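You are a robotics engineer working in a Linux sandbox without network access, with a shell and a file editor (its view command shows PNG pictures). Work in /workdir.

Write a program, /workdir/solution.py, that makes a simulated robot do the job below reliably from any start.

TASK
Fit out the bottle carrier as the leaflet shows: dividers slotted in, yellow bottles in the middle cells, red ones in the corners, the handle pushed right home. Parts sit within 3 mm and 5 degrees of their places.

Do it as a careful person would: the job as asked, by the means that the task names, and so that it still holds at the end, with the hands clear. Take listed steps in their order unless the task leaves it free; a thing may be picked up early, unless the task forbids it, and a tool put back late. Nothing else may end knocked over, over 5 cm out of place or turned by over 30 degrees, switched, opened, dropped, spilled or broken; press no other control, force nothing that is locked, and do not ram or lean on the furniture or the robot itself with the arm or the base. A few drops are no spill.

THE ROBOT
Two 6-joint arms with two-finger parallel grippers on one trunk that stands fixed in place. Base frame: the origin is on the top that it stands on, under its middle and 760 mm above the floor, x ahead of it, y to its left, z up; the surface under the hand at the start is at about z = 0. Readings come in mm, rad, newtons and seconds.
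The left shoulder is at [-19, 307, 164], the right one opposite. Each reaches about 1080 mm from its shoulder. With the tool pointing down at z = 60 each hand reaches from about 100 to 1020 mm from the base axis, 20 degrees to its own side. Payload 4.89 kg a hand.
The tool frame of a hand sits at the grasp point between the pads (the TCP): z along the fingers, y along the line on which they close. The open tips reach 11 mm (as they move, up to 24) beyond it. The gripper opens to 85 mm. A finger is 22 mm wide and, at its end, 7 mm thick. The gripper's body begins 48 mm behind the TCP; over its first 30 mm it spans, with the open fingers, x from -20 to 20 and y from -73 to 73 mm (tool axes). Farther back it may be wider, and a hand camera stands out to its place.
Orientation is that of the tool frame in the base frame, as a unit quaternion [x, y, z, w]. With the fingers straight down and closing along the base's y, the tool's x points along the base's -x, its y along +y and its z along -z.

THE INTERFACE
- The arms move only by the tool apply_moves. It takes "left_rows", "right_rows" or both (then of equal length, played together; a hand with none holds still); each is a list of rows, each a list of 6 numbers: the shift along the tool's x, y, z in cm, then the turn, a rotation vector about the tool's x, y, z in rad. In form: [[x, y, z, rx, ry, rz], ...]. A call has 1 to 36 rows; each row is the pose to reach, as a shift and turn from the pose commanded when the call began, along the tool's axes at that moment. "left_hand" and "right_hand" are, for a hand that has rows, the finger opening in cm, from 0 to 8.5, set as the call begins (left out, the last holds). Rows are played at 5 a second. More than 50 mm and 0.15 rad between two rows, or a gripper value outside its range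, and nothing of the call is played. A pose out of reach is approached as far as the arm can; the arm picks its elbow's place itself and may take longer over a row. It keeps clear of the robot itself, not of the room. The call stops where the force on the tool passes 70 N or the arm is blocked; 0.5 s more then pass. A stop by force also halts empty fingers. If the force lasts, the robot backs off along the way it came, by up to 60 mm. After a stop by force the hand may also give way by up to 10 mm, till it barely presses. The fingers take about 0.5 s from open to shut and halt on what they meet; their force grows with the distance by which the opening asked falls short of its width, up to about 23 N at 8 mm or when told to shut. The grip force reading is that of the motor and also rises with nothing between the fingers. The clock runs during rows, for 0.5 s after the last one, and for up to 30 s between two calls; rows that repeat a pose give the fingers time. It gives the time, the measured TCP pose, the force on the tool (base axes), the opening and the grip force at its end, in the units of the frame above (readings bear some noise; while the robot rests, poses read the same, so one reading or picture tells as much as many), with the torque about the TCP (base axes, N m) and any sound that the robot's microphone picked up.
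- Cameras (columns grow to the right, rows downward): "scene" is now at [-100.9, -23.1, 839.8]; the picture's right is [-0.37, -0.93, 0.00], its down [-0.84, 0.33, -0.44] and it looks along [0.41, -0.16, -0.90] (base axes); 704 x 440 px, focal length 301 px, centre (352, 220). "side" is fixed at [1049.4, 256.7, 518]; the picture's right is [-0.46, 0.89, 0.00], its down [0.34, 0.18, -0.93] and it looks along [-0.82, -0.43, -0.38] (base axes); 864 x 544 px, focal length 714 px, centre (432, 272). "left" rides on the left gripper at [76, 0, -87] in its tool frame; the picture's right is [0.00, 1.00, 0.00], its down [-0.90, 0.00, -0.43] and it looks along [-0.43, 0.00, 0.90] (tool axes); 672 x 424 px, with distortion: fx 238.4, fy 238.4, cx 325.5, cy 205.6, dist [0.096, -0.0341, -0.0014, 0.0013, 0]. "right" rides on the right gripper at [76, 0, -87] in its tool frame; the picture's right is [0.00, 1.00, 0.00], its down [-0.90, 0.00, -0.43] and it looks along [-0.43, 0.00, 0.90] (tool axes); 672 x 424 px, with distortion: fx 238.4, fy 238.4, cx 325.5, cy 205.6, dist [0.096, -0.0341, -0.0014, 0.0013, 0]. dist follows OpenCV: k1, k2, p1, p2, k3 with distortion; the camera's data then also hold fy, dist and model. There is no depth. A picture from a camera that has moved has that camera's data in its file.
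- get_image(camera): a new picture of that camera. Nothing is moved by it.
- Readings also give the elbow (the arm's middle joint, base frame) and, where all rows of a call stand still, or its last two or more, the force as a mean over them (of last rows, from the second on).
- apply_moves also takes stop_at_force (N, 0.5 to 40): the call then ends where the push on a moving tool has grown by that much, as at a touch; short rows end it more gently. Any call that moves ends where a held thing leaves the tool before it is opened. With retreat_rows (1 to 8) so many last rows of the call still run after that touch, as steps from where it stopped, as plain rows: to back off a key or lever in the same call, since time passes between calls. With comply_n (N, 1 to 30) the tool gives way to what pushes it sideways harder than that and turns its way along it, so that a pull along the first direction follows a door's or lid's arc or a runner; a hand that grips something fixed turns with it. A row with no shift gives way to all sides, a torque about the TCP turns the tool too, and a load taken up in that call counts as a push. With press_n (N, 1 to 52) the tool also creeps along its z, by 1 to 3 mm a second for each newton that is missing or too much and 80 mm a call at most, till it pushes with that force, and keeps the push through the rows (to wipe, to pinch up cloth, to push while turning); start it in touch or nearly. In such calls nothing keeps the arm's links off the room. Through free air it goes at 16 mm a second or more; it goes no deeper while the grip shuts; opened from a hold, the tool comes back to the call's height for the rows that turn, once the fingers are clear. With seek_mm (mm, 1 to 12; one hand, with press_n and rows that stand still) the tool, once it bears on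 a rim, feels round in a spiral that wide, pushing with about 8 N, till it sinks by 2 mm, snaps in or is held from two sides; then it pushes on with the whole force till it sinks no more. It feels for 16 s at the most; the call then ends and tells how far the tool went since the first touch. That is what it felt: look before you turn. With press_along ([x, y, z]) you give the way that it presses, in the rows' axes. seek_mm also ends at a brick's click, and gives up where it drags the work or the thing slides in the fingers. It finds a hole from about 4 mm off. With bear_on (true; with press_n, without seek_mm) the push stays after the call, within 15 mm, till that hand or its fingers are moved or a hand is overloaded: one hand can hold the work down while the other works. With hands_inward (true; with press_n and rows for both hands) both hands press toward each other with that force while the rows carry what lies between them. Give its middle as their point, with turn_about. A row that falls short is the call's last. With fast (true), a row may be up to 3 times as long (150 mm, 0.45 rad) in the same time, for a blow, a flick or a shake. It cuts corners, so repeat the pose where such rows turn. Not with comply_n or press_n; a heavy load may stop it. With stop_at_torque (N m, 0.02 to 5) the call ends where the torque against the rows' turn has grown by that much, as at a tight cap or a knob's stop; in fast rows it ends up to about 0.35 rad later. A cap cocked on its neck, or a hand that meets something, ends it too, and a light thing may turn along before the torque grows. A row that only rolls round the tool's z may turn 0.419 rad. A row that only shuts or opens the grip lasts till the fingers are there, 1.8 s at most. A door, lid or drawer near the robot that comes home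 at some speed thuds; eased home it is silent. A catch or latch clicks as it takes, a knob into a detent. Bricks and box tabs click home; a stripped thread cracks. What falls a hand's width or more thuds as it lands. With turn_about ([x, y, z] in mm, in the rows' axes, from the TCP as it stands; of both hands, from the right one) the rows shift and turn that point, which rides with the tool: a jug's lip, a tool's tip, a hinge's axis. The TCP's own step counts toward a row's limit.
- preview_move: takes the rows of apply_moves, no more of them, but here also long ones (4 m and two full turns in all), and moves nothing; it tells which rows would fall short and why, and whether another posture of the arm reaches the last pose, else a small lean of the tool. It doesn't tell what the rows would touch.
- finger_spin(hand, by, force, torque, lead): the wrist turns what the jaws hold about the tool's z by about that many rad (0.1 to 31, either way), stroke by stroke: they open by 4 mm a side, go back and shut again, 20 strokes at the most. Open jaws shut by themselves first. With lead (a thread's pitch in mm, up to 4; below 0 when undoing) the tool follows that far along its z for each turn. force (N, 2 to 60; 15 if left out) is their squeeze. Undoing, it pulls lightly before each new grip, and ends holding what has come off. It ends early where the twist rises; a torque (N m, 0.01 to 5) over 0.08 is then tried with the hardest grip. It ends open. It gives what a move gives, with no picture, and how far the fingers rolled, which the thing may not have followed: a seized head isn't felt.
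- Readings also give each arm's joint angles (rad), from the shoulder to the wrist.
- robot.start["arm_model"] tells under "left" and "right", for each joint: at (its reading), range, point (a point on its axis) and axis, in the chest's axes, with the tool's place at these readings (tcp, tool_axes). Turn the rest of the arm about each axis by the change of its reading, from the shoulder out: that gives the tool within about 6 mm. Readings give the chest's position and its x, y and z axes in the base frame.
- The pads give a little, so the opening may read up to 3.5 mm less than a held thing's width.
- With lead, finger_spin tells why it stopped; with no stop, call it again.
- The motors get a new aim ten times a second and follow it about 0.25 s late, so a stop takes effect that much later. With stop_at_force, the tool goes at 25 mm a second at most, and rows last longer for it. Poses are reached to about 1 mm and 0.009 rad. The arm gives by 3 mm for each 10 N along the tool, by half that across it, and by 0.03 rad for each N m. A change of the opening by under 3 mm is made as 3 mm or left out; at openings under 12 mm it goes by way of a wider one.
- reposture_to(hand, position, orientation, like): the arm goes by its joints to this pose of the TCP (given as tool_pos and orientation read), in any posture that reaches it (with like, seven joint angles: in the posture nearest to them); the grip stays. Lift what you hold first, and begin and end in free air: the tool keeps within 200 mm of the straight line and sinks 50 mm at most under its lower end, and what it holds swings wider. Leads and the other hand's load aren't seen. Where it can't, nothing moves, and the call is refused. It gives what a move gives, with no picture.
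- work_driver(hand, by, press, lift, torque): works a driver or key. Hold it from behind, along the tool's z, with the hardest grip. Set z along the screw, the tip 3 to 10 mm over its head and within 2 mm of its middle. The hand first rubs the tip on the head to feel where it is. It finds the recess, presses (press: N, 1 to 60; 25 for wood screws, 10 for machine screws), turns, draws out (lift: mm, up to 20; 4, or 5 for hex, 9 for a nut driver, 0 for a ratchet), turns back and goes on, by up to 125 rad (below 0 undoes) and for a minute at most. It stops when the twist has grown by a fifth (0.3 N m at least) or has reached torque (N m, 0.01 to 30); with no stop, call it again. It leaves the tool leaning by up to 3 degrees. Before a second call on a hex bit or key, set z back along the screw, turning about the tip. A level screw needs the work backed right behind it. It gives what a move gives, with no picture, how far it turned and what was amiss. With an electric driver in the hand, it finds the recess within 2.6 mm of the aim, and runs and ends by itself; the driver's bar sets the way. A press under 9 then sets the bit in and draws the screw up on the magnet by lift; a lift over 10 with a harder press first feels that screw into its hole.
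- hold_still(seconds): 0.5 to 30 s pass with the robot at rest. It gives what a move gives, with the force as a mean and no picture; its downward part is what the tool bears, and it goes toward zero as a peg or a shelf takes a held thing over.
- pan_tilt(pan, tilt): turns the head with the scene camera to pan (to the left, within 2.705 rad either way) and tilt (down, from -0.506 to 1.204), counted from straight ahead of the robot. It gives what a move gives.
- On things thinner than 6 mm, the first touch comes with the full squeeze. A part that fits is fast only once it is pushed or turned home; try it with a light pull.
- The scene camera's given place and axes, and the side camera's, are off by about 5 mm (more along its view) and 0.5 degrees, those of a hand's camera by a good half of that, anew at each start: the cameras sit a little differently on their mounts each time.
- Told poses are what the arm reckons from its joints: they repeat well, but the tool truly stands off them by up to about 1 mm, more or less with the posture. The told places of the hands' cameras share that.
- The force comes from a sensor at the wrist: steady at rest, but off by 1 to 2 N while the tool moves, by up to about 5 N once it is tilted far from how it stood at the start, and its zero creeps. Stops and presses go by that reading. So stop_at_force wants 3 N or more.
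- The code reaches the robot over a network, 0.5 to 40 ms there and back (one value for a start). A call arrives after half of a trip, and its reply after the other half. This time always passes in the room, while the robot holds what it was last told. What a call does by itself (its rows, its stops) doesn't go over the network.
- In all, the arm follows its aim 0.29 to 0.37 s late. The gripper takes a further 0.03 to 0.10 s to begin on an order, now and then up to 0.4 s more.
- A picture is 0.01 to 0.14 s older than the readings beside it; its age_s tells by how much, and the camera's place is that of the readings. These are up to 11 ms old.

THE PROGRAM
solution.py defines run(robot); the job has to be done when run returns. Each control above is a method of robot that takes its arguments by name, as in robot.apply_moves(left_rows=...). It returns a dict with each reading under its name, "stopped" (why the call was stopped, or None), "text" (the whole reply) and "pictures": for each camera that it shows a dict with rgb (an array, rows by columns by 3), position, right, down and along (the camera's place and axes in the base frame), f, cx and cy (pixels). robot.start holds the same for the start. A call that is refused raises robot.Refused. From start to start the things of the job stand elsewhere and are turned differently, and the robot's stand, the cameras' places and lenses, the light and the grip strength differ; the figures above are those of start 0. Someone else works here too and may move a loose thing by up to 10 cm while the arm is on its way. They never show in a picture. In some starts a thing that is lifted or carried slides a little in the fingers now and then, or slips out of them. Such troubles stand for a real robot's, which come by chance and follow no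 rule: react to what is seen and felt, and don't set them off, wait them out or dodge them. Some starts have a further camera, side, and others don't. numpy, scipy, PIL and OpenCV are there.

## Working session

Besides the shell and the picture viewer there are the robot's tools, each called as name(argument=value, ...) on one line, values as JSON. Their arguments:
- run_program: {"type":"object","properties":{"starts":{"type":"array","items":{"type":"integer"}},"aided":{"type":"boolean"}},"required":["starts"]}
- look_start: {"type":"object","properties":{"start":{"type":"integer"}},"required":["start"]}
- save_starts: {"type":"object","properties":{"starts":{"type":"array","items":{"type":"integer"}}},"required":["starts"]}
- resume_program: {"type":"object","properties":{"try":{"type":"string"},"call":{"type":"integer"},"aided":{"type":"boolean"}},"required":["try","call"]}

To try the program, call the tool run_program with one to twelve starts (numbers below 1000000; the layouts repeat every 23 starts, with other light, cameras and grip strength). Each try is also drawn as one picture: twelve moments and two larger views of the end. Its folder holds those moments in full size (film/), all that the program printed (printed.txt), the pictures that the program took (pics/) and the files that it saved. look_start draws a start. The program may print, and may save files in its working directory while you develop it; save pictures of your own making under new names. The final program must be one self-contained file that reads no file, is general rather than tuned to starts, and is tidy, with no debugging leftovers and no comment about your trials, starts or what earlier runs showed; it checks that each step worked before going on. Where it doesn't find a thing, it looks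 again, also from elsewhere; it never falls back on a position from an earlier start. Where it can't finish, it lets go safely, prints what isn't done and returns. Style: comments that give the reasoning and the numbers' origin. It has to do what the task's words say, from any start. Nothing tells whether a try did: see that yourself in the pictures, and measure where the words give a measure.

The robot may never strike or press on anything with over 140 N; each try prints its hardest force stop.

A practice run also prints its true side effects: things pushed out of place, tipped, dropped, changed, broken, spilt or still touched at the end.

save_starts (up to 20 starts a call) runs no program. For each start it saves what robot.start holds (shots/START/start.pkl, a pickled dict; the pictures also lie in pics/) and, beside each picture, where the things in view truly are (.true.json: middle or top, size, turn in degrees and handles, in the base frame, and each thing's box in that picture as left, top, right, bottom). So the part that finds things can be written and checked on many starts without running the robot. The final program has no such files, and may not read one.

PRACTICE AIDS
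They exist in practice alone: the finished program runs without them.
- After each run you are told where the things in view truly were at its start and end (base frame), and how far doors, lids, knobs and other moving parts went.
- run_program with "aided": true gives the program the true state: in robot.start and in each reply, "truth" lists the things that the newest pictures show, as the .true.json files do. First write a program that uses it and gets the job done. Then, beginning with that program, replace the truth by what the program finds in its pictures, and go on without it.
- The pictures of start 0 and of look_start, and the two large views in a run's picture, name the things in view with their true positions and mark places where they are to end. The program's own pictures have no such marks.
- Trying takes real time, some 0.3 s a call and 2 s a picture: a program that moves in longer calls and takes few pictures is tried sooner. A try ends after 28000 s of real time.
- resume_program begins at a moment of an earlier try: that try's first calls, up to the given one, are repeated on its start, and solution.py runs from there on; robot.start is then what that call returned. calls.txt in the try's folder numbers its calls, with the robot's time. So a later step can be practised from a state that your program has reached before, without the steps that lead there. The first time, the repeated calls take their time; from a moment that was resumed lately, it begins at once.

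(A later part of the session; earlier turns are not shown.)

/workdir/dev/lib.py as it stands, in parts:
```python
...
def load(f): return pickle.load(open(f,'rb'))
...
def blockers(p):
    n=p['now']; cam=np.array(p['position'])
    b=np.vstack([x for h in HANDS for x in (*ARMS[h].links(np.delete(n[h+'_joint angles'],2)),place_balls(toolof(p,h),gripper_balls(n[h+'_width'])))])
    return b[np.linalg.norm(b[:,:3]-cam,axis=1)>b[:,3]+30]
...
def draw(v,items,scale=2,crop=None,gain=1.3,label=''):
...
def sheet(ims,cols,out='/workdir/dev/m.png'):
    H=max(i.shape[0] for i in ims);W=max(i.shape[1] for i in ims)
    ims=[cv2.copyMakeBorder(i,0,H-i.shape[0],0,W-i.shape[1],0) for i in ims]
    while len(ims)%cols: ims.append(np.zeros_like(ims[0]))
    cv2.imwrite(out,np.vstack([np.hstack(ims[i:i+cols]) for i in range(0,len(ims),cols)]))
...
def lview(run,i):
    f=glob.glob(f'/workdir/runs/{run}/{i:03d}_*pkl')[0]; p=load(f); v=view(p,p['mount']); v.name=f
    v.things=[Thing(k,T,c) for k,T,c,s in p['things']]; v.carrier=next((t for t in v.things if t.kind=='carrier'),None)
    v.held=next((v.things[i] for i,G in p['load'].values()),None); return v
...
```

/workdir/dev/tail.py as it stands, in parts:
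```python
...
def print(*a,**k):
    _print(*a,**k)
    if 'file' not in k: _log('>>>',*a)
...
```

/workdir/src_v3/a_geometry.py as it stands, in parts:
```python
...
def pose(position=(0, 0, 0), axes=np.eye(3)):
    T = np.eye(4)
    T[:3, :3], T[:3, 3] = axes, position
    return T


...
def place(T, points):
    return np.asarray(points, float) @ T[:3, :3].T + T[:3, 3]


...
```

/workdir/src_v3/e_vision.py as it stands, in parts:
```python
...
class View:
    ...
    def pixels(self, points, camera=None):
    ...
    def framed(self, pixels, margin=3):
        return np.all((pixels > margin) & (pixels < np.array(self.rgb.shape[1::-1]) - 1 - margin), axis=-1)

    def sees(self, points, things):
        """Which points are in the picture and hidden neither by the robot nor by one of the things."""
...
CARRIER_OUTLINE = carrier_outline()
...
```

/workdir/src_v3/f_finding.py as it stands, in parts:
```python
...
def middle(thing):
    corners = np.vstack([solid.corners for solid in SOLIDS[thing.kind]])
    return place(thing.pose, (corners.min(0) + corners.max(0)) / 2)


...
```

```bash
cd /workdir; cat src/i_job.py
```

```text
# ------------------------------------------------------------------ the job

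ATTEMPTS = 8
GENTLE, FIRM = 8.0, 20.0        # N; the force sensor is off by up to 5 N while the arm moves
# How far a part may lie otherwise in the fingers, along and about the tool's axes: if it has not slid, if it has,
# and if it has slid far. The flat pads fix three of the six.
SLIDES = [(2, 0.8, 3, 0.5, 3, 0.4), (6, 0.8, 10, 0.5, 8, 0.4), (15, 0.8, 20, 0.5, 20, 0.4)]
# The width of a part's opening beyond its own, which is the stride of a search for it, and how far off (mm, degrees)
# the part may be measured though it is where it should be. Along their axes turned parts are measured badly.
STRIDE = {"long": 1.0, "short": 1.0, "bottle": 2.0, "handle": 3.0}
LEEWAY = {"long": (2.5, 2), "short": (2.5, 2), "bottle": (8, 4), "handle": (6, 4)}
# The tries at one leg of a way: strides aside along the part's x and y, and the force at which it stops. A divider
# whose corner lands on a wall turns in the fingers from about 6 N on.
TRIES = [(0, 0, 6), (1, 0, 6), (-1, 0, 6), (0, 1, 7), (0, -1, 7), (2, 0, 7), (-2, 0, 7), (0, 0, 12)]


def name(kind, colour):
    return f"{kind} divider" if kind in SHEET_SIZE else f"{colour} {kind}" if colour else kind


class Job:
    def __init__(self, robot):
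        self.body = Body(robot)
        self.scene = Scene(self.body)
        self.origin = None      # where the part in hand was taken from
        self.hold = None        # and how it is held
        self.spots = []         # where bottles have stood: known to be flat

    # ---------------------------------------------------------- taking a part

    def hands_for(self, part):
        """The hand on the part's side of the carrier comes first."""
        return HANDS if middle(part)[1] > self.scene.carrier.pose[1, 3] else HANDS[::-1]

    def reach(self, part, plan, hold):
        """Come down on a part in two stages with a look before each, as it may have been moved."""
        body, hand = self.body, plan.hand
        if body.travel(hand, over(part.pose @ plan.hold, 70), hold.opening):
            raise Mishap("the hand did not get over it")
        for height in (55, hold.feel):
            expected = part.pose
            if not self.scene.review(hand, part):
                body.shunned.append(expected @ plan.hold)   # if it is there after all, another grip gives another view
                raise Mishap("it is not where it was")
            goal = part.pose @ plan.hold
            room = body.room(hand, [shift(0, 0, z) @ goal for z in (0, 25, 50, 90)], hold.opening, but=[part], ground=-5)
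            if max(gap(expected, part.pose)) > 15 or room < 0:
                raise Mishap("things have been moved")
            if body.go(hand, raised(goal, body.aim[hand][2, 3]), shift(0, 0, height) @ goal, touch=GENTLE) and not hold.feel:
                body.shunned.append(goal)
                raise Mishap("the fingers met something on their way down")
        if hold.feel:
            body.go(hand, shift(0, 0, -hold.feel) @ goal, step=3, touch=5)
            part.pose = body.tool(hand) @ inverse(plan.hold)

    def take(self, part, plan, hold):
        self.reach(part, plan, hold)
        self.shut(part, plan, hold)
        if self.move(plan.hand, LIFT @ self.origin, step=12):
            raise Mishap("it caught on something while it was lifted")

    def shut(self, part, plan, hold):
        self.body.grip(plan.hand, 0)
        if abs(self.body.width(plan.hand) - hold.width) > 3.5:
            raise Mishap("the fingers did not close on it")
        # The fingers centre the part between them, wherever the pictures had it.
        self.body.load[plan.hand], self.origin, self.hold = (part, plan.hold), part.pose, hold

    # ---------------------------------------------------------- carrying it

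    def check_held(self, hand, trouble):
        if trouble == "lost" or self.body.width(hand) < 2.5:
            self.body.load[hand][0].pose, self.body.load[hand] = self.origin, None
            raise Mishap("it slipped from the fingers")
        return trouble

    def move(self, hand, *poses, **how):
        """Bring the part in hand through these poses. Returns as Body.play does."""
        return self.check_held(hand, self.body.go(hand, *(T @ self.body.load[hand][1] for T in poses), **how))

    def carry(self, hand, where):
        """A bottle that is dropped stays upright up to 360 mm/s, a divider only up to 50, and the handle rolls on.
        So these two go at the 25 mm/s of a guarded move."""
        part, grip = self.body.load[hand]
        if self.check_held(hand, self.body.travel(hand, where @ grip, touch=None if part.kind == "bottle" else FIRM)):
            raise Mishap("it could not be carried over")

    def held_pose(self, hand):
        return self.body.tool(hand) @ inverse(self.body.load[hand][1])

    def measure_load(self, hand, view):
        """Find how the part lies in the fingers now; it turns about the middle of the pads."""
        part, tool = self.body.load[hand][0], self.body.tool(hand)
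        fit = partial(Fit, [view], part, self.scene.things, pivot=tool @ shift(0, 0, 8))
        best = likelier(fit(SLIDES[0], search=False), fit(SLIDES[1]), 0.05)
        if not plain(best):
            best = likelier(best, fit(SLIDES[2]), 0.08)
        if seen(best):
            part.pose = best.pose
            self.body.load[hand] = (part, inverse(best.pose) @ tool)

    def sight(self, hand):
        """Measure the part in hand and the carrier in one picture, so that the camera's own error cancels."""
        view = self.scene.look(hand)
        self.measure_load(hand, view)
        return self.scene.follow(view, self.scene.carrier)

    def arrive(self, hand, way):
        """Bring the part to where its way begins, following the carrier if it has been moved."""
        carrier = self.scene.carrier
        for _ in range(3):
            expected = carrier.pose
            self.carry(hand, expected @ way[0])
            if not self.sight(hand):
                self.move(hand, shift(0, 0, 100) @ expected @ way[0])
                self.sight(hand)
            elif max(gap(expected, carrier.pose)) < 6:
                return
            part, grip = self.body.load[hand]
            if self.body.room(hand, [carrier.pose @ T @ grip for T in way], self.body.width(hand), but=[part]) < 0:
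                break
        raise Mishap("the carrier is not where it was")

    def leg(self, hand, start, goal, home):
        """One leg of a way, checked by sight. If the part is stopped short, it is drawn back and tried a little aside.

        A leg that brings the part home is firmer, and creeps on past its goal until it meets the stop.
        Returns the step aside with which it got through."""
        part, carrier = self.body.load[hand][0], self.scene.carrier
        stations = straight(start, goal, 41)
        past = pose((LEEWAY[part.kind][0] + 2) * unit((goal - start)[:3, 3])) @ goal
        for attempt, (x, y, force) in enumerate(TRIES):
            frame, aside = carrier.pose, shift(STRIDE[part.kind] * x, STRIDE[part.kind] * y)
            if attempt:
                self.move(hand, frame @ start @ aside, touch=FIRM, twist=4)
            stopped = self.move(hand, frame @ start @ aside, frame @ goal @ aside, touch=force * (1 + home), twist=4)
            if home:
                stopped = stopped or self.move(hand, frame @ past @ aside, step=2, touch=GENTLE)
                # A stop at the right depth tells more than a picture, in which little of a sunken part shows.
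                if stopped and close(self.held_pose(hand), frame @ goal @ aside, LEEWAY[part.kind]):
                    return aside
            self.sight(hand)
            if max(gap(frame, carrier.pose)) > 15:
                raise Mishap("the carrier has been moved")
            if close(part.pose, carrier.pose @ goal @ aside, LEEWAY[part.kind]):
                return aside
            reached = min(stations, key=lambda T: sum(gap(carrier.pose @ T, part.pose)))
            start = next(T for T in stations if sum(gap(T, reached)) < 14)
        raise Mishap("it did not go into its opening")

    def advance(self, hand, way, home):
        """Along a way in the carrier's frame; if that fails, out again along it."""
        for k in range(1, len(way)):
            frame = self.scene.carrier.pose
            try:
                aside = self.leg(hand, way[k - 1], way[k], home and k == len(way) - 1)
                way = [T @ aside for T in way]
            except Mishap:
                if self.body.load[hand]:
                    self.move(hand, *(frame @ T for T in way[k - 1::-1]), touch=FIRM, twist=4)
                raise

    # ---------------------------------------------------------- letting go of it

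    def release(self, hand):
        part = self.body.load[hand][0]
        part.pose, self.body.load[hand] = self.held_pose(hand), None
        self.body.grip(hand, self.hold.release)

    def rise(self, hand):
        self.body.go(hand, over(self.body.aim[hand], 30), step=25)

    def set_down(self, hand, where):
        """Lower the part in hand onto a free spot, and let go of it once it rests on something."""
        self.carry(hand, LIFT @ where)
        for height in (25, -8):
            self.measure_load(hand, self.scene.look(hand))
            if self.move(hand, raised(where, self.held_pose(hand)[2, 3]), shift(0, 0, height) @ where, touch=GENTLE):
                break
        self.release(hand)
        # Off the part the way the fingers came onto it, then back along them: a leaning hand must not brush it as it rises.
        off = pose(10 * (where @ inverse(self.origin))[:3, 2]) @ self.body.aim[hand]
        self.body.go(hand, off, off @ shift(0, 0, -50), step=20)
        self.rise(hand)

    def let_go(self):
        """Put back whatever is in a hand, or else down where the hand is, and lift both hands clear."""
        for hand in HANDS:
            for back in (True, False):
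                try:
                    if self.body.load[hand]:
                        here = self.held_pose(hand)
                        self.move(hand, aloft(self.body.load[hand][0].kind, here), step=20)
                        self.set_down(hand, self.origin if back else raised(here, self.origin[2, 3]))
                except Mishap as mishap:
                    print(f"While putting a part back: {mishap}.")
            if self.body.tool(hand)[2, 3] < CLEAR + 25 and not self.body.load[hand]:
                self.body.grip(hand, min(self.body.width(hand) + 15, 85))
                self.rise(hand)

    # ---------------------------------------------------------- the steps

    def no_room(self, purpose):
        """With no other grip left, those that have failed before get another chance."""
        self.body.shunned.clear()
        return Mishap(f"there is no room to {purpose}")

    def turn_over(self, part, hold, ways):
        """Take a part and set it down at the end of one of the ways. Tells whether there was room to do so."""
        others = [thing for thing in self.body.things if thing is not part]
        ways = [way for way in ways if clearance(place_balls(way[-1], PART_BALLS[part.kind]), others) > 15]
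        _, plan = choose(self.body, self.hands_for(part), part, hold, np.eye(4), ways)
        if plan:
            self.take(part, plan, hold)
            self.set_down(plan.hand, plan.way[-1])
        return bool(plan)

    def drag(self, part, spot):
        """Slide a lying divider to a spot under two finger tips, which hold it better than the table does."""
        hold, across = HOLDS["pressed " + part.kind], pose(spot - middle(part) * (1, 1, 0))
        _, plan = choose(self.body, self.hands_for(part), part, hold, np.eye(4), [[part.pose, across @ part.pose]], carried=False)
        if plan:
            self.reach(part, plan, hold)
            pressed = shift(0, 0, -1.5) @ self.body.tool(plan.hand)     # about 5 N, by the arm's give
            self.body.go(plan.hand, pressed, across @ pressed, step=8)
            part.pose = across @ part.pose
            self.rise(plan.hand)
        return bool(plan)

    def stand_up(self, part):
        """Put a fallen part back on its foot: before the carrier, or a bottle also where another one stood."""
        spots = list(place(raised(self.scene.carrier.pose, 0), [(0, 165, 0), (60, 165, 0), (-60, 165, 0)]))
        if part.kind == "bottle":
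            return self.turn_over(part, HOLDS["fallen bottle"], ways_down(self.spots + spots))
        (length, height), upended = SHEET_SIZE[part.kind], HOLDS["upended " + part.kind]
        ways = [way for way in ways_down(spots, shift(height / 2, 0, length / 2) @ turn(Y, -90))
                if any(merit(self.body, hand, [over(way[-1] @ grip), way[-1] @ grip], upended.opening, part) > 8
                       for hand in HANDS for grip in upended.grips)]
        upend = partial(self.turn_over, part, HOLDS["fallen " + part.kind], ways)
        return (on_end(part) or upend() or (self.drag(part, spots[0]) and upend())) and self.turn_over(part, upended, ways_down(spots))

    def pick(self, kind, colour, seat):
        """The handiest loose part of its sort, and a plan to bring it to its seat."""
        carrier = self.scene.carrier
        parts = [part for part in self.scene.loose() if (part.kind, part.colour) == (kind, colour)]
        if not parts:
            raise Mishap("it was not found")
        if kind != "handle" and not any(map(upright, parts)) and not self.stand_up(parts[0]):
            raise self.no_room("stand it up")
        most, best = -np.inf, None
        for part in sorted(parts, key=lambda part: -middle(part)[0]):     # the front row first, which frees the way for the rest
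            if most < AMPLE - 6 and (kind == "handle" or upright(part)):
                ways = open_ways(kind, seat, carrier.pose, [thing for thing in self.body.things if thing is not part])
                score, plan = choose(self.body, self.hands_for(part), part, HOLDS[kind], carrier.pose, ways)
                if score > most:
                    most, best = score, (part, plan)
        if not best:
            raise self.no_room("take it and bring it to its place")
        return best

    def put_in(self, kind, colour, seat):
        """Bring a part into its seat, or the handle half way. Returns the hand that did it."""
        part, plan = self.pick(kind, colour, seat)
        self.take(part, plan, HOLDS[kind])
        if kind == "bottle":
            self.spots.append(self.origin[:3, 3])
        self.arrive(plan.hand, plan.way)
        self.advance(plan.hand, plan.way, home=kind != "handle")
        self.release(plan.hand)
        self.rise(plan.hand)
        self.body.things.remove(part)
        return plan.hand

    def press(self, hand, spot, force):
        """Press on a spot with shut fingers. Tells how far above it they came to rest, or None if there is no room."""
        body = self.body
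        pads = [spot @ hand_down((0, 0, tip_reach(0)), yaw) for yaw in range(0, 360, 30)]
        pads = [T for T in pads if body.room(hand, [shift(0, 0, z) @ T for z in (10, 60, 140)], 0) > 5]
        pad = min(pads, key=lambda T: abs(body.arms[hand].joints(T)[5] - body.joints(hand)[5]), default=None)
        if pad is None or body.travel(hand, over(pad), 0):
            return None
        body.go(hand, shift(0, 0, -6) @ pad, touch=force)
        height = body.tool(hand)[2, 3] - pad[2, 3]
        self.rise(hand)
        return height

    def press_down(self, hand, kind, seat):
        """Feel for a divider's top in its middle. One that is wedged too high is pressed at both ends, which frees it."""
        length, height = SHEET_SIZE[kind]
        for share, force in ((0, 12), (0.35, 25), (-0.35, 25), (0, 30)):
            # The carrier stands on the table, whose height the arm knows better than any camera.
            high = self.press(hand, raised(self.scene.carrier.pose, 0) @ seat @ shift(share * length, 0, height), force)
            if share == 0 and high is not None and high < 2:
                return high > -3
        raise Mishap("it is stuck above its place")

    def overlooks(self):
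        """Tool poses high over the carrier, across it and along it."""
        where = self.scene.carrier.pose
        return [hand_down(place(where, (15, 0, 300)), heading(where[:3, 0]) + yaw, 10) for yaw in (90, 0)]

    def push_home(self, hand):
        """Take the half-threaded handle again inside the carrier, and push it through the second hole up to its knob.

        Tells whether it was found in the first hole."""
        body, scene, hold = self.body, self.scene, HOLDS["threaded handle"]
        views = scene.look_from(hand, self.overlooks())
        if not views or not scene.follow(views[0], scene.carrier):
            raise Mishap("the carrier is not where it was")
        # It may have tipped in the hole, whose play allows 10 degrees, and after a mishap it may be anywhere along it.
        hole = scene.carrier.pose @ shift((END_INNER + END_OUTER) / 2, 0, HOLE_HEIGHT)
        fits = [Fit(views, Thing("handle", scene.carrier.pose @ threaded(u)), scene.things, (20, 1, 1, 0, 11, 11), hole)
                for u in (BALANCED + 40, BALANCED, BALANCED - 40, HOME + 10)]
        # Its wood shows little against the carrier's, but the knob's green leaves no doubt.
        fit = max((fit for fit in fits if shows_colour(views[0], fit.thing, fit.pose)), key=lambda fit: fit.support, default=None)
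        if not fit:
            return False
        part, tip = Thing("handle", fit.pose), place(inverse(scene.carrier.pose), fit.pose[:3, 3])[0]
        _, plan = choose(body, [hand], part, hold, scene.carrier.pose, ways_in("threaded handle", None), carried=False)
        if not plan:
            raise self.no_room("take it again")
        goal = part.pose @ plan.hold
        if body.travel(hand, shift(0, 0, 70) @ goal, hold.opening) or body.go(hand, goal, touch=GENTLE):
            body.shunned.append(goal)
            raise Mishap("the fingers met something on their way down")
        self.shut(part, plan, hold)
        level = shift(max(tip, HOME + 2) - plan.way[0][0, 3]) @ plan.way[0]
        try:
            self.advance(hand, [level, *(T for T in plan.way if T[0, 3] < level[0, 3])], home=True)
        finally:
            if body.load[hand]:
                self.release(hand)
                self.rise(hand)
        return True

    def shows(self, hand, part):
        """Whether a part is seen in its seat: from where the hand is, or else from over the carrier."""
        scene, seat = self.scene, inverse(self.scene.carrier.pose) @ part.pose
        for T in (None, *self.overlooks()):
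            if T is None or not self.body.travel(hand, T):
                view = scene.look(hand)
                scene.follow(view, scene.carrier)
                part.pose = scene.carrier.pose @ seat
                fit = Fit([view], part, scene.things, (5, 5, 5, 0, 0, 0), pose(middle(part)))
                # A bottle has 2 mm of play each way in its cell, and the measurement about 1 mm.
                near = np.linalg.norm((fit.pose - part.pose)[:2, 3]) < (4.5 if part.kind == "bottle" else 2.5)
                if near and seen(fit) and shows_colour(view, part, fit.pose):
                    return True
        return False

    def settle(self, hand, kind, colour, seat):
        """Finish a part that is in or on its seat, and check it. Tells whether it is in its place now."""
        part = Thing(kind, self.scene.carrier.pose @ seat, colour)
        if kind in SHEET_SIZE:
            there = self.press_down(hand, kind, seat)
        else:
            there = (kind == "bottle" or self.push_home(hand)) and self.shows(hand, part)
        if there:
            self.scene.things.append(part)
            self.scene.seats[part] = seat
        return there

    def step(self, steps):
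        """Do the first of these steps. Returns the index of the one that got done."""
        kind, colour, seat = steps[0]
        for attempt in range(ATTEMPTS):
            try:
                # A part that is gone after a mishap may have dropped into its seat, or into another one for its sort.
                for index, step in enumerate(steps):
                    if attempt and step[:2] == (kind, colour) and self.scene.missing(kind, colour) and self.settle("left", *step):
                        return index
                if self.settle(self.put_in(kind, colour, seat), kind, colour, seat):
                    return 0
                raise Mishap("it is not in its place")
            except (Mishap, self.body.robot.Refused) as mishap:
                print(f"The {name(kind, colour)}: {mishap}. Looking again.")
            self.let_go()
            self.scene.survey()
        raise Stuck(f"the {name(kind, colour)} could not be put in")


def run(robot):
    job = Job(robot)
    left = list(STEPS)
    try:
        job.scene.survey(first=True)
        while left:
            left.pop(job.step(left))
        for hand in HANDS:
            job.body.park(hand)
    except (Stuck, robot.Refused) as trouble:
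        print(f"Stopped: {trouble}.")
        job.let_go()
    print("Not done: " + ", ".join(name(*step[:2]) for step in left) + "." if left else "The carrier is fitted out.")
```

```bash
cd /workdir/dev; cat sub.py build.py; cat fakerun.py | head -150
```

```text
def sub(f,a,b,n=1):
    f='/workdir/'+f; s=open(f).read(); assert s.count(a)>=1,(f,a); open(f,'w').write(s.replace(a,b,n))
import glob,sys
s='\n\n'.join(open(f).read().rstrip('\n')+'\n' for f in sorted(glob.glob('/workdir/src/[a-z]_*.py')))
for extra in sys.argv[1:]: s+='\n\n'+open(f'/workdir/dev/{extra}.py').read()
open('/workdir/solution.py','w').write(s); compile(s,'solution.py','exec'); print(len(s.split('\n')),'lines')
import sys,time,io,contextlib,numpy as np
sys.path.insert(0,'/workdir/dev')
import lib,types,truth,pickle
from lib import *
class Fake:
    class Refused(Exception): pass
    def __init__(s,n):
        s.start=pickle.load(open(f'/workdir/shots/{n}/start.pkl','rb')); s.now=dict(s.start); s.now['text']=''; s.now['stopped']=None
        s.b=Body(s); s.T={h:s.b.tool(h) for h in HANDS}; s.t=0; s.calls=0; s.n=n; s.w=10
    def set(s,h,T):
        s.T[h]=T; q=s.b.arms[h].joints(T); assert q is not None
        s.now=dict(s.now); s.now[h+'_tool_pos']=T[:3,3].round(1).tolist(); s.now[h+'_orientation']=Rotation.from_matrix(T[:3,:3]).as_quat().tolist(); s.now[h+'_joint angles']=np.insert(q,2,0).tolist(); s.now['t']=round(s.t,1)
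    def apply_moves(s,**a):
        h='left' if 'left_rows' in a else 'right'; rows=a[h+'_rows']; assert 1<=len(rows)<=36
        P=np.eye(4); s.calls+=1
        for r in rows:
            Q=pose(np.array(r[:3])*10,rotation(r[3:])); d,g=gap(P,Q); assert d<=50 and g<=8.59,(d,g); P=Q
            s.t+=max(.2,d/25 if 'stop_at_force' in a else 0)
        s.t+=.5; s.set(h,s.T[h]@P)
        if h+'_hand' in a: assert 0<=a[h+'_hand']<=8.5; s.now[h+'_width']=a[h+'_hand']*10 or s.w
        return s.now
    def reposture_to(s,hand,position,orientation,like): s.set(hand,pose(position,Rotation.from_quat(orientation).as_matrix())); return s.now
    def pan_tilt(s,**a): return s.now
LOG=[]
def survey(self,first=False):
    r=self.body.robot
    if not first: raise Stuck('resurvey')
    T=truth.things(r.n); th=true_things(T)
    for t in th:
        if t.kind=='bottle' and t.t['tilt']>45: t.pose=pose(t.t['centre'])@turn(Z,{6:-72,15:49}[r.n%23])@shift(-82.5)@ON_SIDE
    if not any(t.kind=='carrier' for t in th): th.append(Thing('carrier',pose((225,{228:-117,278:-67,328:-17}[[int(t['centre'][1]) for t in T if 'carafe' in t['name']][0]],0))@turn(Z,-90)))
    self.look_down(); self.things+=th; self.carrier=[t for t in th if t.kind=='carrier'][0]; self.move_carrier(self.carrier.pose)
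    for hand in('right','left'):
        a=len(self.look_from(hand,[hand_down(self.carrier.pose[:3,3]+290*Z,SIDE[hand]*yaw,10) for yaw in (0,90,-90)])),len(self.look_from(hand,self.lookouts(hand,False)))
        if a!=(3,2): LOG.append(('views',hand,a))
def look(self,camera):
    for hand,load in self.body.load.items():
        if load: load[0].pose=self.body.tool(hand)@inverse(load[1])
Scene.survey=survey; Scene.look=look; Scene.follow=lambda *a:True
class F:
    def __init__(s,views,thing,*a,**k): s.thing=thing; s.pose=thing.pose; s.support=1 if thing.kind!='handle' or len(a)<3 or abs(thing.pose[1,3]-(a[2][1,3]+101-BALANCED))<3 else .9; s.count=199
lib.Fit=F; lib.shows_colour=lambda *a:True
_shut=Job.shut
def shut(self,part,plan,hold): self.body.robot.w=hold.width; _shut(self,part,plan,hold)
Job.shut=shut
_press=Job.press
def press(self,*a): r=_press(self,*a); return r if r is None else 0
Job.press=press
_move=Job.move
def move(self,hand,*p,**k):
    if k.get('step')==2: assert self.body.legs(hand,self.body.aim[hand],[T@self.body.load[hand][1] for T in p],1,2); return 'touched'
    return _move(self,hand,*p,**k)
Job.move=move
_go=Body.go
def go(self,hand,*g,**k):
    if k.get('step')==3: return 'touched'
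    return _go(self,hand,*g,**k)
Body.go=go
_ch=lib.choose
def ch(body,hands,part,*a,**k):
    r=_ch(body,hands,part,*a,**k); LOG.append(f"{part.kind[0]}{r[1].hand[0].upper() if r[1] else ''}{r[0]:.0f}"+(f"/{angle_between((part.pose@r[1].hold)[:3,2],-Z):.0f}" if r[1] else '')); return r
lib.choose=ch
if __name__=='__main__':
  for n in map(int,sys.argv[1:]):
    f=Fake(n); t=time.time(); o=io.StringIO(); LOG.clear()
    with contextlib.redirect_stdout(o): run(f)
    print(n,'t',round(f.t),'calls',f.calls,'cpu',round(time.time()-t),*LOG,o.getvalue().replace('\n',' | '),flush=True)
```

```bash
cd /workdir/dev; cat tail.py; grep -n -B22 -A3 "carrier is not where" ../runs/030_start64/log.txt | cut -c1-220 | head -60
```

```text
# ---- development logging only
import pickle as _pk, sys as _sys, time as _tm, traceback as _tb
_L=open('log.txt','w'); _S={'n':0,'truth':None}
def _log(*a): print(*a,file=_L,flush=True)
def _r(v,n=1): return np.round(np.asarray(v,float),n).tolist()
def _stack():
    f=_sys._getframe(2); out=[]
    while f and f.f_code.co_name!='run':
        n=f.f_code.co_name
        if n not in('play','follow','go','move','<listcomp>','_look','step','put_in','wrapped','look_from') or (n=='follow' and 'view' in f.f_locals): out.append(n)
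        f=f.f_back
    return '<'.join(out[:3])
class _Logged:
    def __init__(s,robot): s.r=robot; s.start=robot.start; s.Refused=robot.Refused
    def __getattr__(s,k): return getattr(s.r,k)
    def apply_moves(s,**a):
        n=s.r.apply_moves(**a); h='left' if 'left_rows' in a else 'right'
        extra=[l for l in n['text'].split('\n') if not l.startswith(('left_','right_','chest','head','t:','left joints','right joints','truth'))]
        ex=' '.join(extra).replace('the force on the tool changed by as much as was asked; the commanded pose now lies on the row\'s line, as far along as the tool got','TOUCH')
        _log(f"  {h[0]} t{n['t']} n{len(a[h+'_rows'])} f{a.get('stop_at_force','')} p{n[h+'_tool_pos']} F{n[h+'_force']} M{n[h+'_torque']} w{n[h+'_width']} {_stack()}",ex[:200])
        return n
    def get_image(s,camera):
        r=s.r.get_image(camera=camera); _S['pic']=dict(r['pictures'][camera]); _S['truth']=r.get('truth'); return r
_NAMES={'long':'long divider','short':'short divider','handle':'carrier handle','carrier':'bottle carrier'}
def _err(th):
    ts=[t for t in _S['truth'] or [] if t['name']==(_NAMES.get(th.kind) or f'small {th.colour} bottle')]
    if not ts: return ''
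    t=min(ts,key=lambda t:np.linalg.norm(middle(th)-t['centre']))
    out=f"ERR{_r(middle(th)-t['centre'])} tilt {t['tilt']}/{angle_between(th.pose[:3,2],Z):.1f}"
    if th.kind in('carrier','long','short'): out+=f" dyaw {(heading(th.pose[:3,0])-t['yaw']+90)%180-90:.1f}"
    return out
_look0=Scene.look
def _look(self,camera):
    v=_look0(self,camera); p=_S['pic']; _S['n']+=1; b=self.body; tag=_stack(); al=self.things+[l[0] for l in b.load.values() if l and l[0] not in self.things]
    p.update(truth=_S['truth'],camera=camera,mount=self.mounts[camera],now={k:x for k,x in b.now.items() if k not in('pictures','truth','arm_model')},
             things=[(t.kind,t.pose,t.colour,t in self.seats) for t in al],load={h:(al.index(l[0]),l[1]) for h,l in b.load.items() if l})
    nm=f"{_S['n']:03d}_{tag.split('<')[0]}"; _pk.dump(p,open(nm+'.pkl','wb')); _log('PIC',nm,camera,tag,'cpu %.0f'%_tm.process_time()); return v
Scene.look=_look
_fit0=Fit.__init__
def _fit(self,views,thing,*a,**k):
    _fit0(self,views,thing,*a,**k); tag=_stack()
    if 'discover' not in tag and 'calibrate' not in tag and 'verify' not in tag:
        _log(f"      fit {thing.kind} s{self.support:.2f} n{self.count} {_r(self.numbers)} sd{_r(getattr(self,'spread',0),2)} {_err(Thing(thing.kind,self.pose,thing.colour))} {tag.split('<')[0]}")
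Fit.__init__=_fit
def _wrap(owner,nm,after):
    f=getattr(owner,nm) if owner else globals()[nm]
    def wrapped(*a,**k):
        r=f(*a,**k); after(r,*a,**k); return r
    setattr(owner,nm,wrapped) if owner else globals().__setitem__(nm,wrapped)
def _after_survey(r,self,**k):
    for t in self.things[1:]: _log('   KNOWN',t.kind,t.colour,_r(middle(t)),'seated' if t in self.seats else '')
_wrap(Scene,'survey',_after_survey)
_wrap(Scene,'discover',lambda r,self,views,nm,*a,**k:_log('      discover',nm,len(views),r and (round(r.support,2),r.count,_r(middle(Thing(r.thing.kind,r.pose))))))
_wrap(None,'choose',lambda r,body,hands,part,*a,**k:_log('CHOSE',part.kind,_r(middle(part),0),round(r[0],1),r[1] and (r[1].hand,_r(r[1].hold[:3,3],0),'lean',_r(angle_between((part.pose@r[1].hold)[:3,2],-Z),0)),'cpu %.0f'%_tm.process_time()))
_wrap(Job,'settle',lambda r,self,*a:_log('SETTLED',r))
_wrap(Job,'press',lambda r,self,*a:_log('PRESSED',r))
_step0=Job.step
def _step(self,steps):
    a=steps[0]; _log('=== STEP',a[:2],_r(a[2][:3,3])); return _step0(self,steps)
Job.step=_step
_print=print
def print(*a,**k):
    _print(*a,**k)
    if 'file' not in k: _log('>>>',*a)
_run=run
def run(robot):
    try: _run(_Logged(robot))
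    except Exception: print(_tb.format_exc())
555-      fit bottle s0.60 n150 [0.2, 0.0, 0.2, -0.1, 0.1, -0.0] sd[0.33, 0.14, 0.4, 0.1, 0.17, 0.13] ERR[-0.2, -0.1, -0.2] tilt 0/0.1 measure_load
556-      fit bottle s0.61 n150 [0.3, 0.0, 0.1, -0.1, 0.1, -0.0] sd[0.41, 0.14, 0.49, 0.1, 0.19, 0.13] ERR[-0.2, -0.1, -0.1] tilt 0/0.1 measure_load
557-      fit carrier s0.80 n65 [0.1, -0.1, 0.2, 0.1] sd[0.32, 0.17, 0.46, 0.15] ERR[-0.2, -0.7, 1.3] tilt 0/0.0 dyaw -0.1 fit
558-      fit carrier s0.82 n65 [0.2, -0.1, 0.2, 0.1] sd[0.4, 0.18, 0.46, 0.15] ERR[-0.2, -0.8, 1.3] tilt 0/0.0 dyaw -0.1 fit
559-  r t437.6 n6 f p[343.1, -78.8, 375.7] F[-0.5, -0.7, -4.6] M[0.11, -0.07, -0.01] w26.9 arrive<_step 
560-PIC 054_sight right sight<arrive<_step cpu 44
561-      fit bottle s0.64 n150 [-0.1, 0.0, 0.2, 0.0, -0.2, 0.0] sd[0.35, 0.14, 0.4, 0.1, 0.17, 0.13] ERR[0.1, -0.6, -0.6] tilt 0/0.1 measure_load
562-      fit bottle s0.63 n151 [-0.5, 0.0, 0.5, 0.0, -0.0, 0.0] sd[0.43, 0.14, 0.5, 0.1, 0.2, 0.13] ERR[0.1, -0.5, -1.0] tilt 0/0.1 measure_load
563-      fit carrier s0.87 n68 [-0.0, 0.0, 0.2, 0.0] sd[0.44, 0.21, 0.48, 0.19] ERR[-0.1, -0.5, 1.2] tilt 0/0.0 dyaw -0.2 fit
564-      fit carrier s0.87 n68 [-0.3, 0.0, 0.2, 0.1] sd[0.92, 0.23, 0.48, 0.2] ERR[-0.1, -0.2, 1.2] tilt 0/0.0 dyaw -0.1 fit
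565-  r t440.6 n10 f p[343.5, -78.9, 276.7] F[-0.4, -0.6, -3.3] M[0.09, -0.07, 0.01] w26.9 travel<carry<arrive 
566-PIC 055_sight right sight<arrive<_step cpu 44
567-      fit bottle s0.61 n150 [0.1, -0.1, 0.1, 0.0, 0.1, 0.0] sd[0.33, 0.14, 0.39, 0.1, 0.18, 0.13] ERR[-0.6, 0.0, -0.7] tilt 0/0.1 measure_load
568-      fit bottle s0.61 n150 [0.1, -0.1, 0.1, -0.0, 0.2, 0.0] sd[0.41, 0.14, 0.48, 0.1, 0.19, 0.13] ERR[-0.6, 0.0, -0.7] tilt 0/0.1 measure_load
569-      fit carrier s0.77 n65 [0.0, -0.1, 0.2, 0.0] sd[0.33, 0.17, 0.47, 0.15] ERR[-0.2, -0.6, 1.2] tilt 0/0.0 dyaw -0.2 fit
570-      fit carrier s0.79 n65 [0.1, -0.1, 0.2, 0.0] sd[0.43, 0.19, 0.47, 0.15] ERR[-0.2, -0.6, 1.2] tilt 0/0.0 dyaw -0.2 fit
571-  r t442.7 n6 f p[343.0, -79.3, 375.7] F[0.2, -0.5, -3.8] M[0.06, 0.03, 0.0] w26.9 arrive<_step 
572-PIC 056_sight right sight<arrive<_step cpu 44
573-      fit bottle s0.65 n151 [-0.3, 0.1, -0.2, -0.0, -0.2, -0.0] sd[0.34, 0.14, 0.4, 0.1, 0.17, 0.13] ERR[0.0, 0.2, -0.5] tilt 0/0.1 measure_load
574-      fit bottle s0.64 n151 [-0.6, 0.1, 0.0, -0.0, -0.1, -0.0] sd[0.42, 0.14, 0.49, 0.1, 0.2, 0.13] ERR[0.1, 0.3, -0.7] tilt 0/0.0 measure_load
575-      fit carrier s0.86 n68 [-0.1, 0.1, 0.1, 0.1] sd[0.42, 0.2, 0.48, 0.19] ERR[-0.0, -0.5, 1.2] tilt 0/0.0 dyaw -0.1 fit
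576-      fit carrier s0.87 n68 [-0.2, 0.1, 0.1, 0.1] sd[0.73, 0.22, 0.48, 0.2] ERR[-0.0, -0.3, 1.2] tilt 0/0.0 dyaw -0.1 fit
577:>>> The red bottle: the carrier is not where it was. Looking again.
578-  r t444.6 n5 f p[342.8, -79.3, 401.0] F[0.2, -0.9, -4.1] M[0.13, 0.02, -0.01] w26.9 let_go<_step 
579-  r t450.8 n27 f p[297.8, -198.7, 218.5] F[-0.5, -0.6, -3.6] M[0.08, -0.07, 0.0] w26.9 travel<carry<set_down 
580-PIC 057_set_down right set_down<let_go<_step cpu 44
```

```bash
cd /workdir/dev; cat lib.py | head -70; cat > t_x.py <<'E'
from lib import *
import pickle
ims=[]
for nm in ('053','054'):
    import glob
    f=glob.glob(f'/workdir/runs/030_start64/{nm}_*.pkl')[0]; p=pickle.load(open(f,'rb')); ims.append(p['rgb'])
from PIL import Image
Image.fromarray(np.hstack(ims)).save('m.png')
E
python t_x.py; grep -h "fit carrier" ../runs/030_start*/log.txt | awk '{print $4}' | sed 's/n//' | sort -n | awk '{b=int($1/20)*20; c[b]++} END{for(k in c) print k, c[k]}' | sort -n
```

```text
import glob,pickle,sys,os,time
sys.path.insert(0,'/workdir/dev')
for _f in sorted(glob.glob('/workdir/src/[a-z]_*.py')): exec(compile(open(_f).read(),_f,'exec'))
_d=pickle.load(open('/workdir/shots/12/start.pkl','rb'))
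ARMS={h:Arm(h,_d['arm_model'][h],np.array(_d['chest position'])) for h in HANDS}
def load(f): return pickle.load(open(f,'rb'))
def toolof(p,h): n=p['now']; return pose(n[h+'_tool_pos'],Rotation.from_quat(n[h+'_orientation']).as_matrix())
def blockers(p):
    n=p['now']; cam=np.array(p['position'])
    b=np.vstack([x for h in HANDS for x in (*ARMS[h].links(np.delete(n[h+'_joint angles'],2)),place_balls(toolof(p,h),gripper_balls(n[h+'_width'])))])
    return b[np.linalg.norm(b[:,:3]-cam,axis=1)>b[:,3]+30]
def view(f,corr=np.eye(4)):
    p=load(f) if isinstance(f,str) else f; v=View(p,corr,blockers(p)); v.p=p; v.name=f if isinstance(f,str) else ''; return v
NAMES={'long':'long divider','short':'short divider','handle':'carrier handle','carrier':'bottle carrier'}
def true_pose(kind,t):
    c=np.array(t['centre'])
    if kind=='carrier': return pose((*c[:2],0))@turn(Z,t['yaw'])
    if kind in('long','short'): return pose(c)@turn(Z,t['yaw'])@shift(0,0,-t['size'][2]/2)
    if kind=='bottle': return pose((*c[:2],t['foot_top_z'][0]))
    return pose(c)@turn(Z,t['yaw']+90)@shift(-121)@turn(Y,90)
def true_things(truth):
    out=[]
    for t in truth:
        kind=next((k for k,v in NAMES.items() if v==t['name']),'bottle' if 'small' in t['name'] else None)
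        if kind: th=Thing(kind,true_pose(kind,t),t['name'].split()[1] if kind=='bottle' else None); th.t=t; out.append(th)
    return out
def draw(v,items,scale=2,crop=None,gain=1.3,label=''):
    im=np.clip(cv2.resize(v.p['rgb'][:,:,::-1],None,fx=scale,fy=scale,interpolation=cv2.INTER_CUBIC)*float(gain),0,255).astype(np.uint8)
    for th,others in items:
        e=Edges(v,th,others)
        if not len(e.at): continue
        o,w=e.nearest(1.2)
        for a,oo,ww in zip(e.at,o,w):
            c=(0,255,0) if abs(oo)<.8 and ww>.4 else (0,0,255) if ww>.4 else (255,128,0)
            cv2.circle(im,tuple(np.rint(((a+.5)*scale-.5)*16).astype(int)),16,c,-1,cv2.LINE_AA,4)
    if crop: im=im[int(crop[1]*scale):int(crop[3]*scale),int(crop[0]*scale):int(crop[2]*scale)].copy()
    cv2.putText(im,label or os.path.basename(v.name),(8,22),0,.6,(0,255,255),2); return im
def sheet(ims,cols,out='/workdir/dev/m.png'):
    H=max(i.shape[0] for i in ims);W=max(i.shape[1] for i in ims)
    ims=[cv2.copyMakeBorder(i,0,H-i.shape[0],0,W-i.shape[1],0) for i in ims]
    while len(ims)%cols: ims.append(np.zeros_like(ims[0]))
    cv2.imwrite(out,np.vstack([np.hstack(ims[i:i+cols]) for i in range(0,len(ims),cols)]))
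np.set_printoptions(precision=2,suppress=True,linewidth=170)
@lru_cache(None)
def cal(run):
    out={}
    for h,tag in(('right','r'),('left','l')):
        V=[view(f) for f in sorted(glob.glob(f'/workdir/runs/{run}/*cal{tag}.pkl'))]
        oth=[t for t in true_things(V[0].p['truth']) if t.kind!='carrier']
        y={'0':-117,'2':-117,'7':-117,'8':-17}[run.split('start')[1]]
        out[h],out['C']=calibrate(V,Thing('carrier',pose((228,y-4,0))@turn(Z,-88)),oth)
    out['scene']=np.eye(4); return out
def cview(run,i):
    f=glob.glob(f'/workdir/runs/{run}/{i:03d}_*pkl')[0] if isinstance(i,int) else i; p=load(f); v=view(p,cal(run)[p['camera']]); v.name=f; return v
def lview(run,i):
    f=glob.glob(f'/workdir/runs/{run}/{i:03d}_*pkl')[0]; p=load(f); v=view(p,p['mount']); v.name=f
    v.things=[Thing(k,T,c) for k,T,c,s in p['things']]; v.carrier=next((t for t in v.things if t.kind=='carrier'),None)
    v.held=next((v.things[i] for i,G in p['load'].values()),None); return v
def raw(v,scale=2,crop=None,gain=1.3): return draw(v,[],scale,crop,gain)
0 27
20 17
40 26
60 23
80 8
100 12
120 10
140 24
160 19
180 38
200 52
220 50
240 50
260 83
280 69
300 109
320 76
340 65
360 194
380 90
400 59
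420 25
440 36
460 64
480 11
500 4
520 7
540 8
560 2
```

View /workdir/dev/m.png

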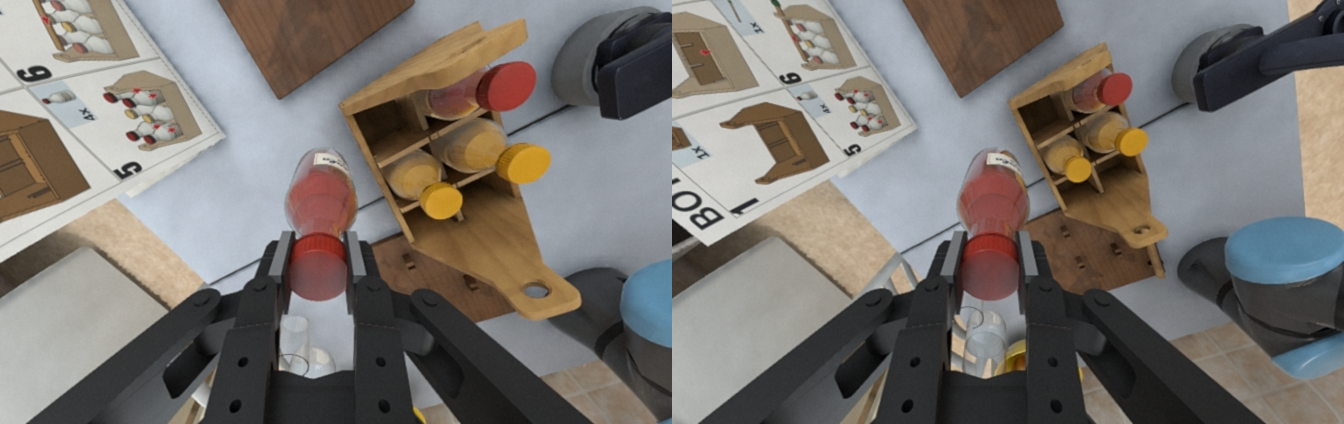

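```bash
cd /workdir/dev; cat > t_x.py <<'E'
from lib import *
v=lview('030_start64',53)
pts=place(v.carrier.pose,CARRIER_OUTLINE[0]); eye=v.pose[:3,3]
print(len(pts),v.framed(v.pixels(pts)).sum(), v.sees(pts,[]).sum(), v.sees(pts,[v.carrier]).sum())
for t in v.things: print(t.kind,t.colour,middle(t).round(),v.sees(pts,[t]).sum())
rays,balls=pts-eye,v.blockers[:,:3]-eye
reach=np.linalg.norm(rays,axis=1)[:,None]; along=rays@balls.T/reach
bl=(along>0)&(along<reach)&((balls**2).sum(1)-along**2<v.blockers[:,3]**2)
for k in np.flatnonzero(bl.any(0)): print(k,v.blockers[k].round(),bl[:,k].sum(),np.linalg.norm(balls[k]).round())
sheet([draw(v,[(v.carrier,[t for t in v.things if t is not v.carrier])])],1)
E
python t_x.py
```

```text
756 756 756 261
fixtures None [200.   0. 650.] 756
carrier None [225. -17. 111.] 261
bottle red [ 220. -293.   96.] 756
bottle red [ 221. -381.   97.] 756
bottle red [344. -79. 195.] 756
handle None [172. 247.  31.] 756
long None [225. -17.  47.] 750
short None [225. -50.  56.] 742
short None [225.  16.  56.] 735
bottle yellow [192. -16.  92.] 704
bottle yellow [258. -17.  92.] 743
bottle red [192. -82.  91.] 714
```

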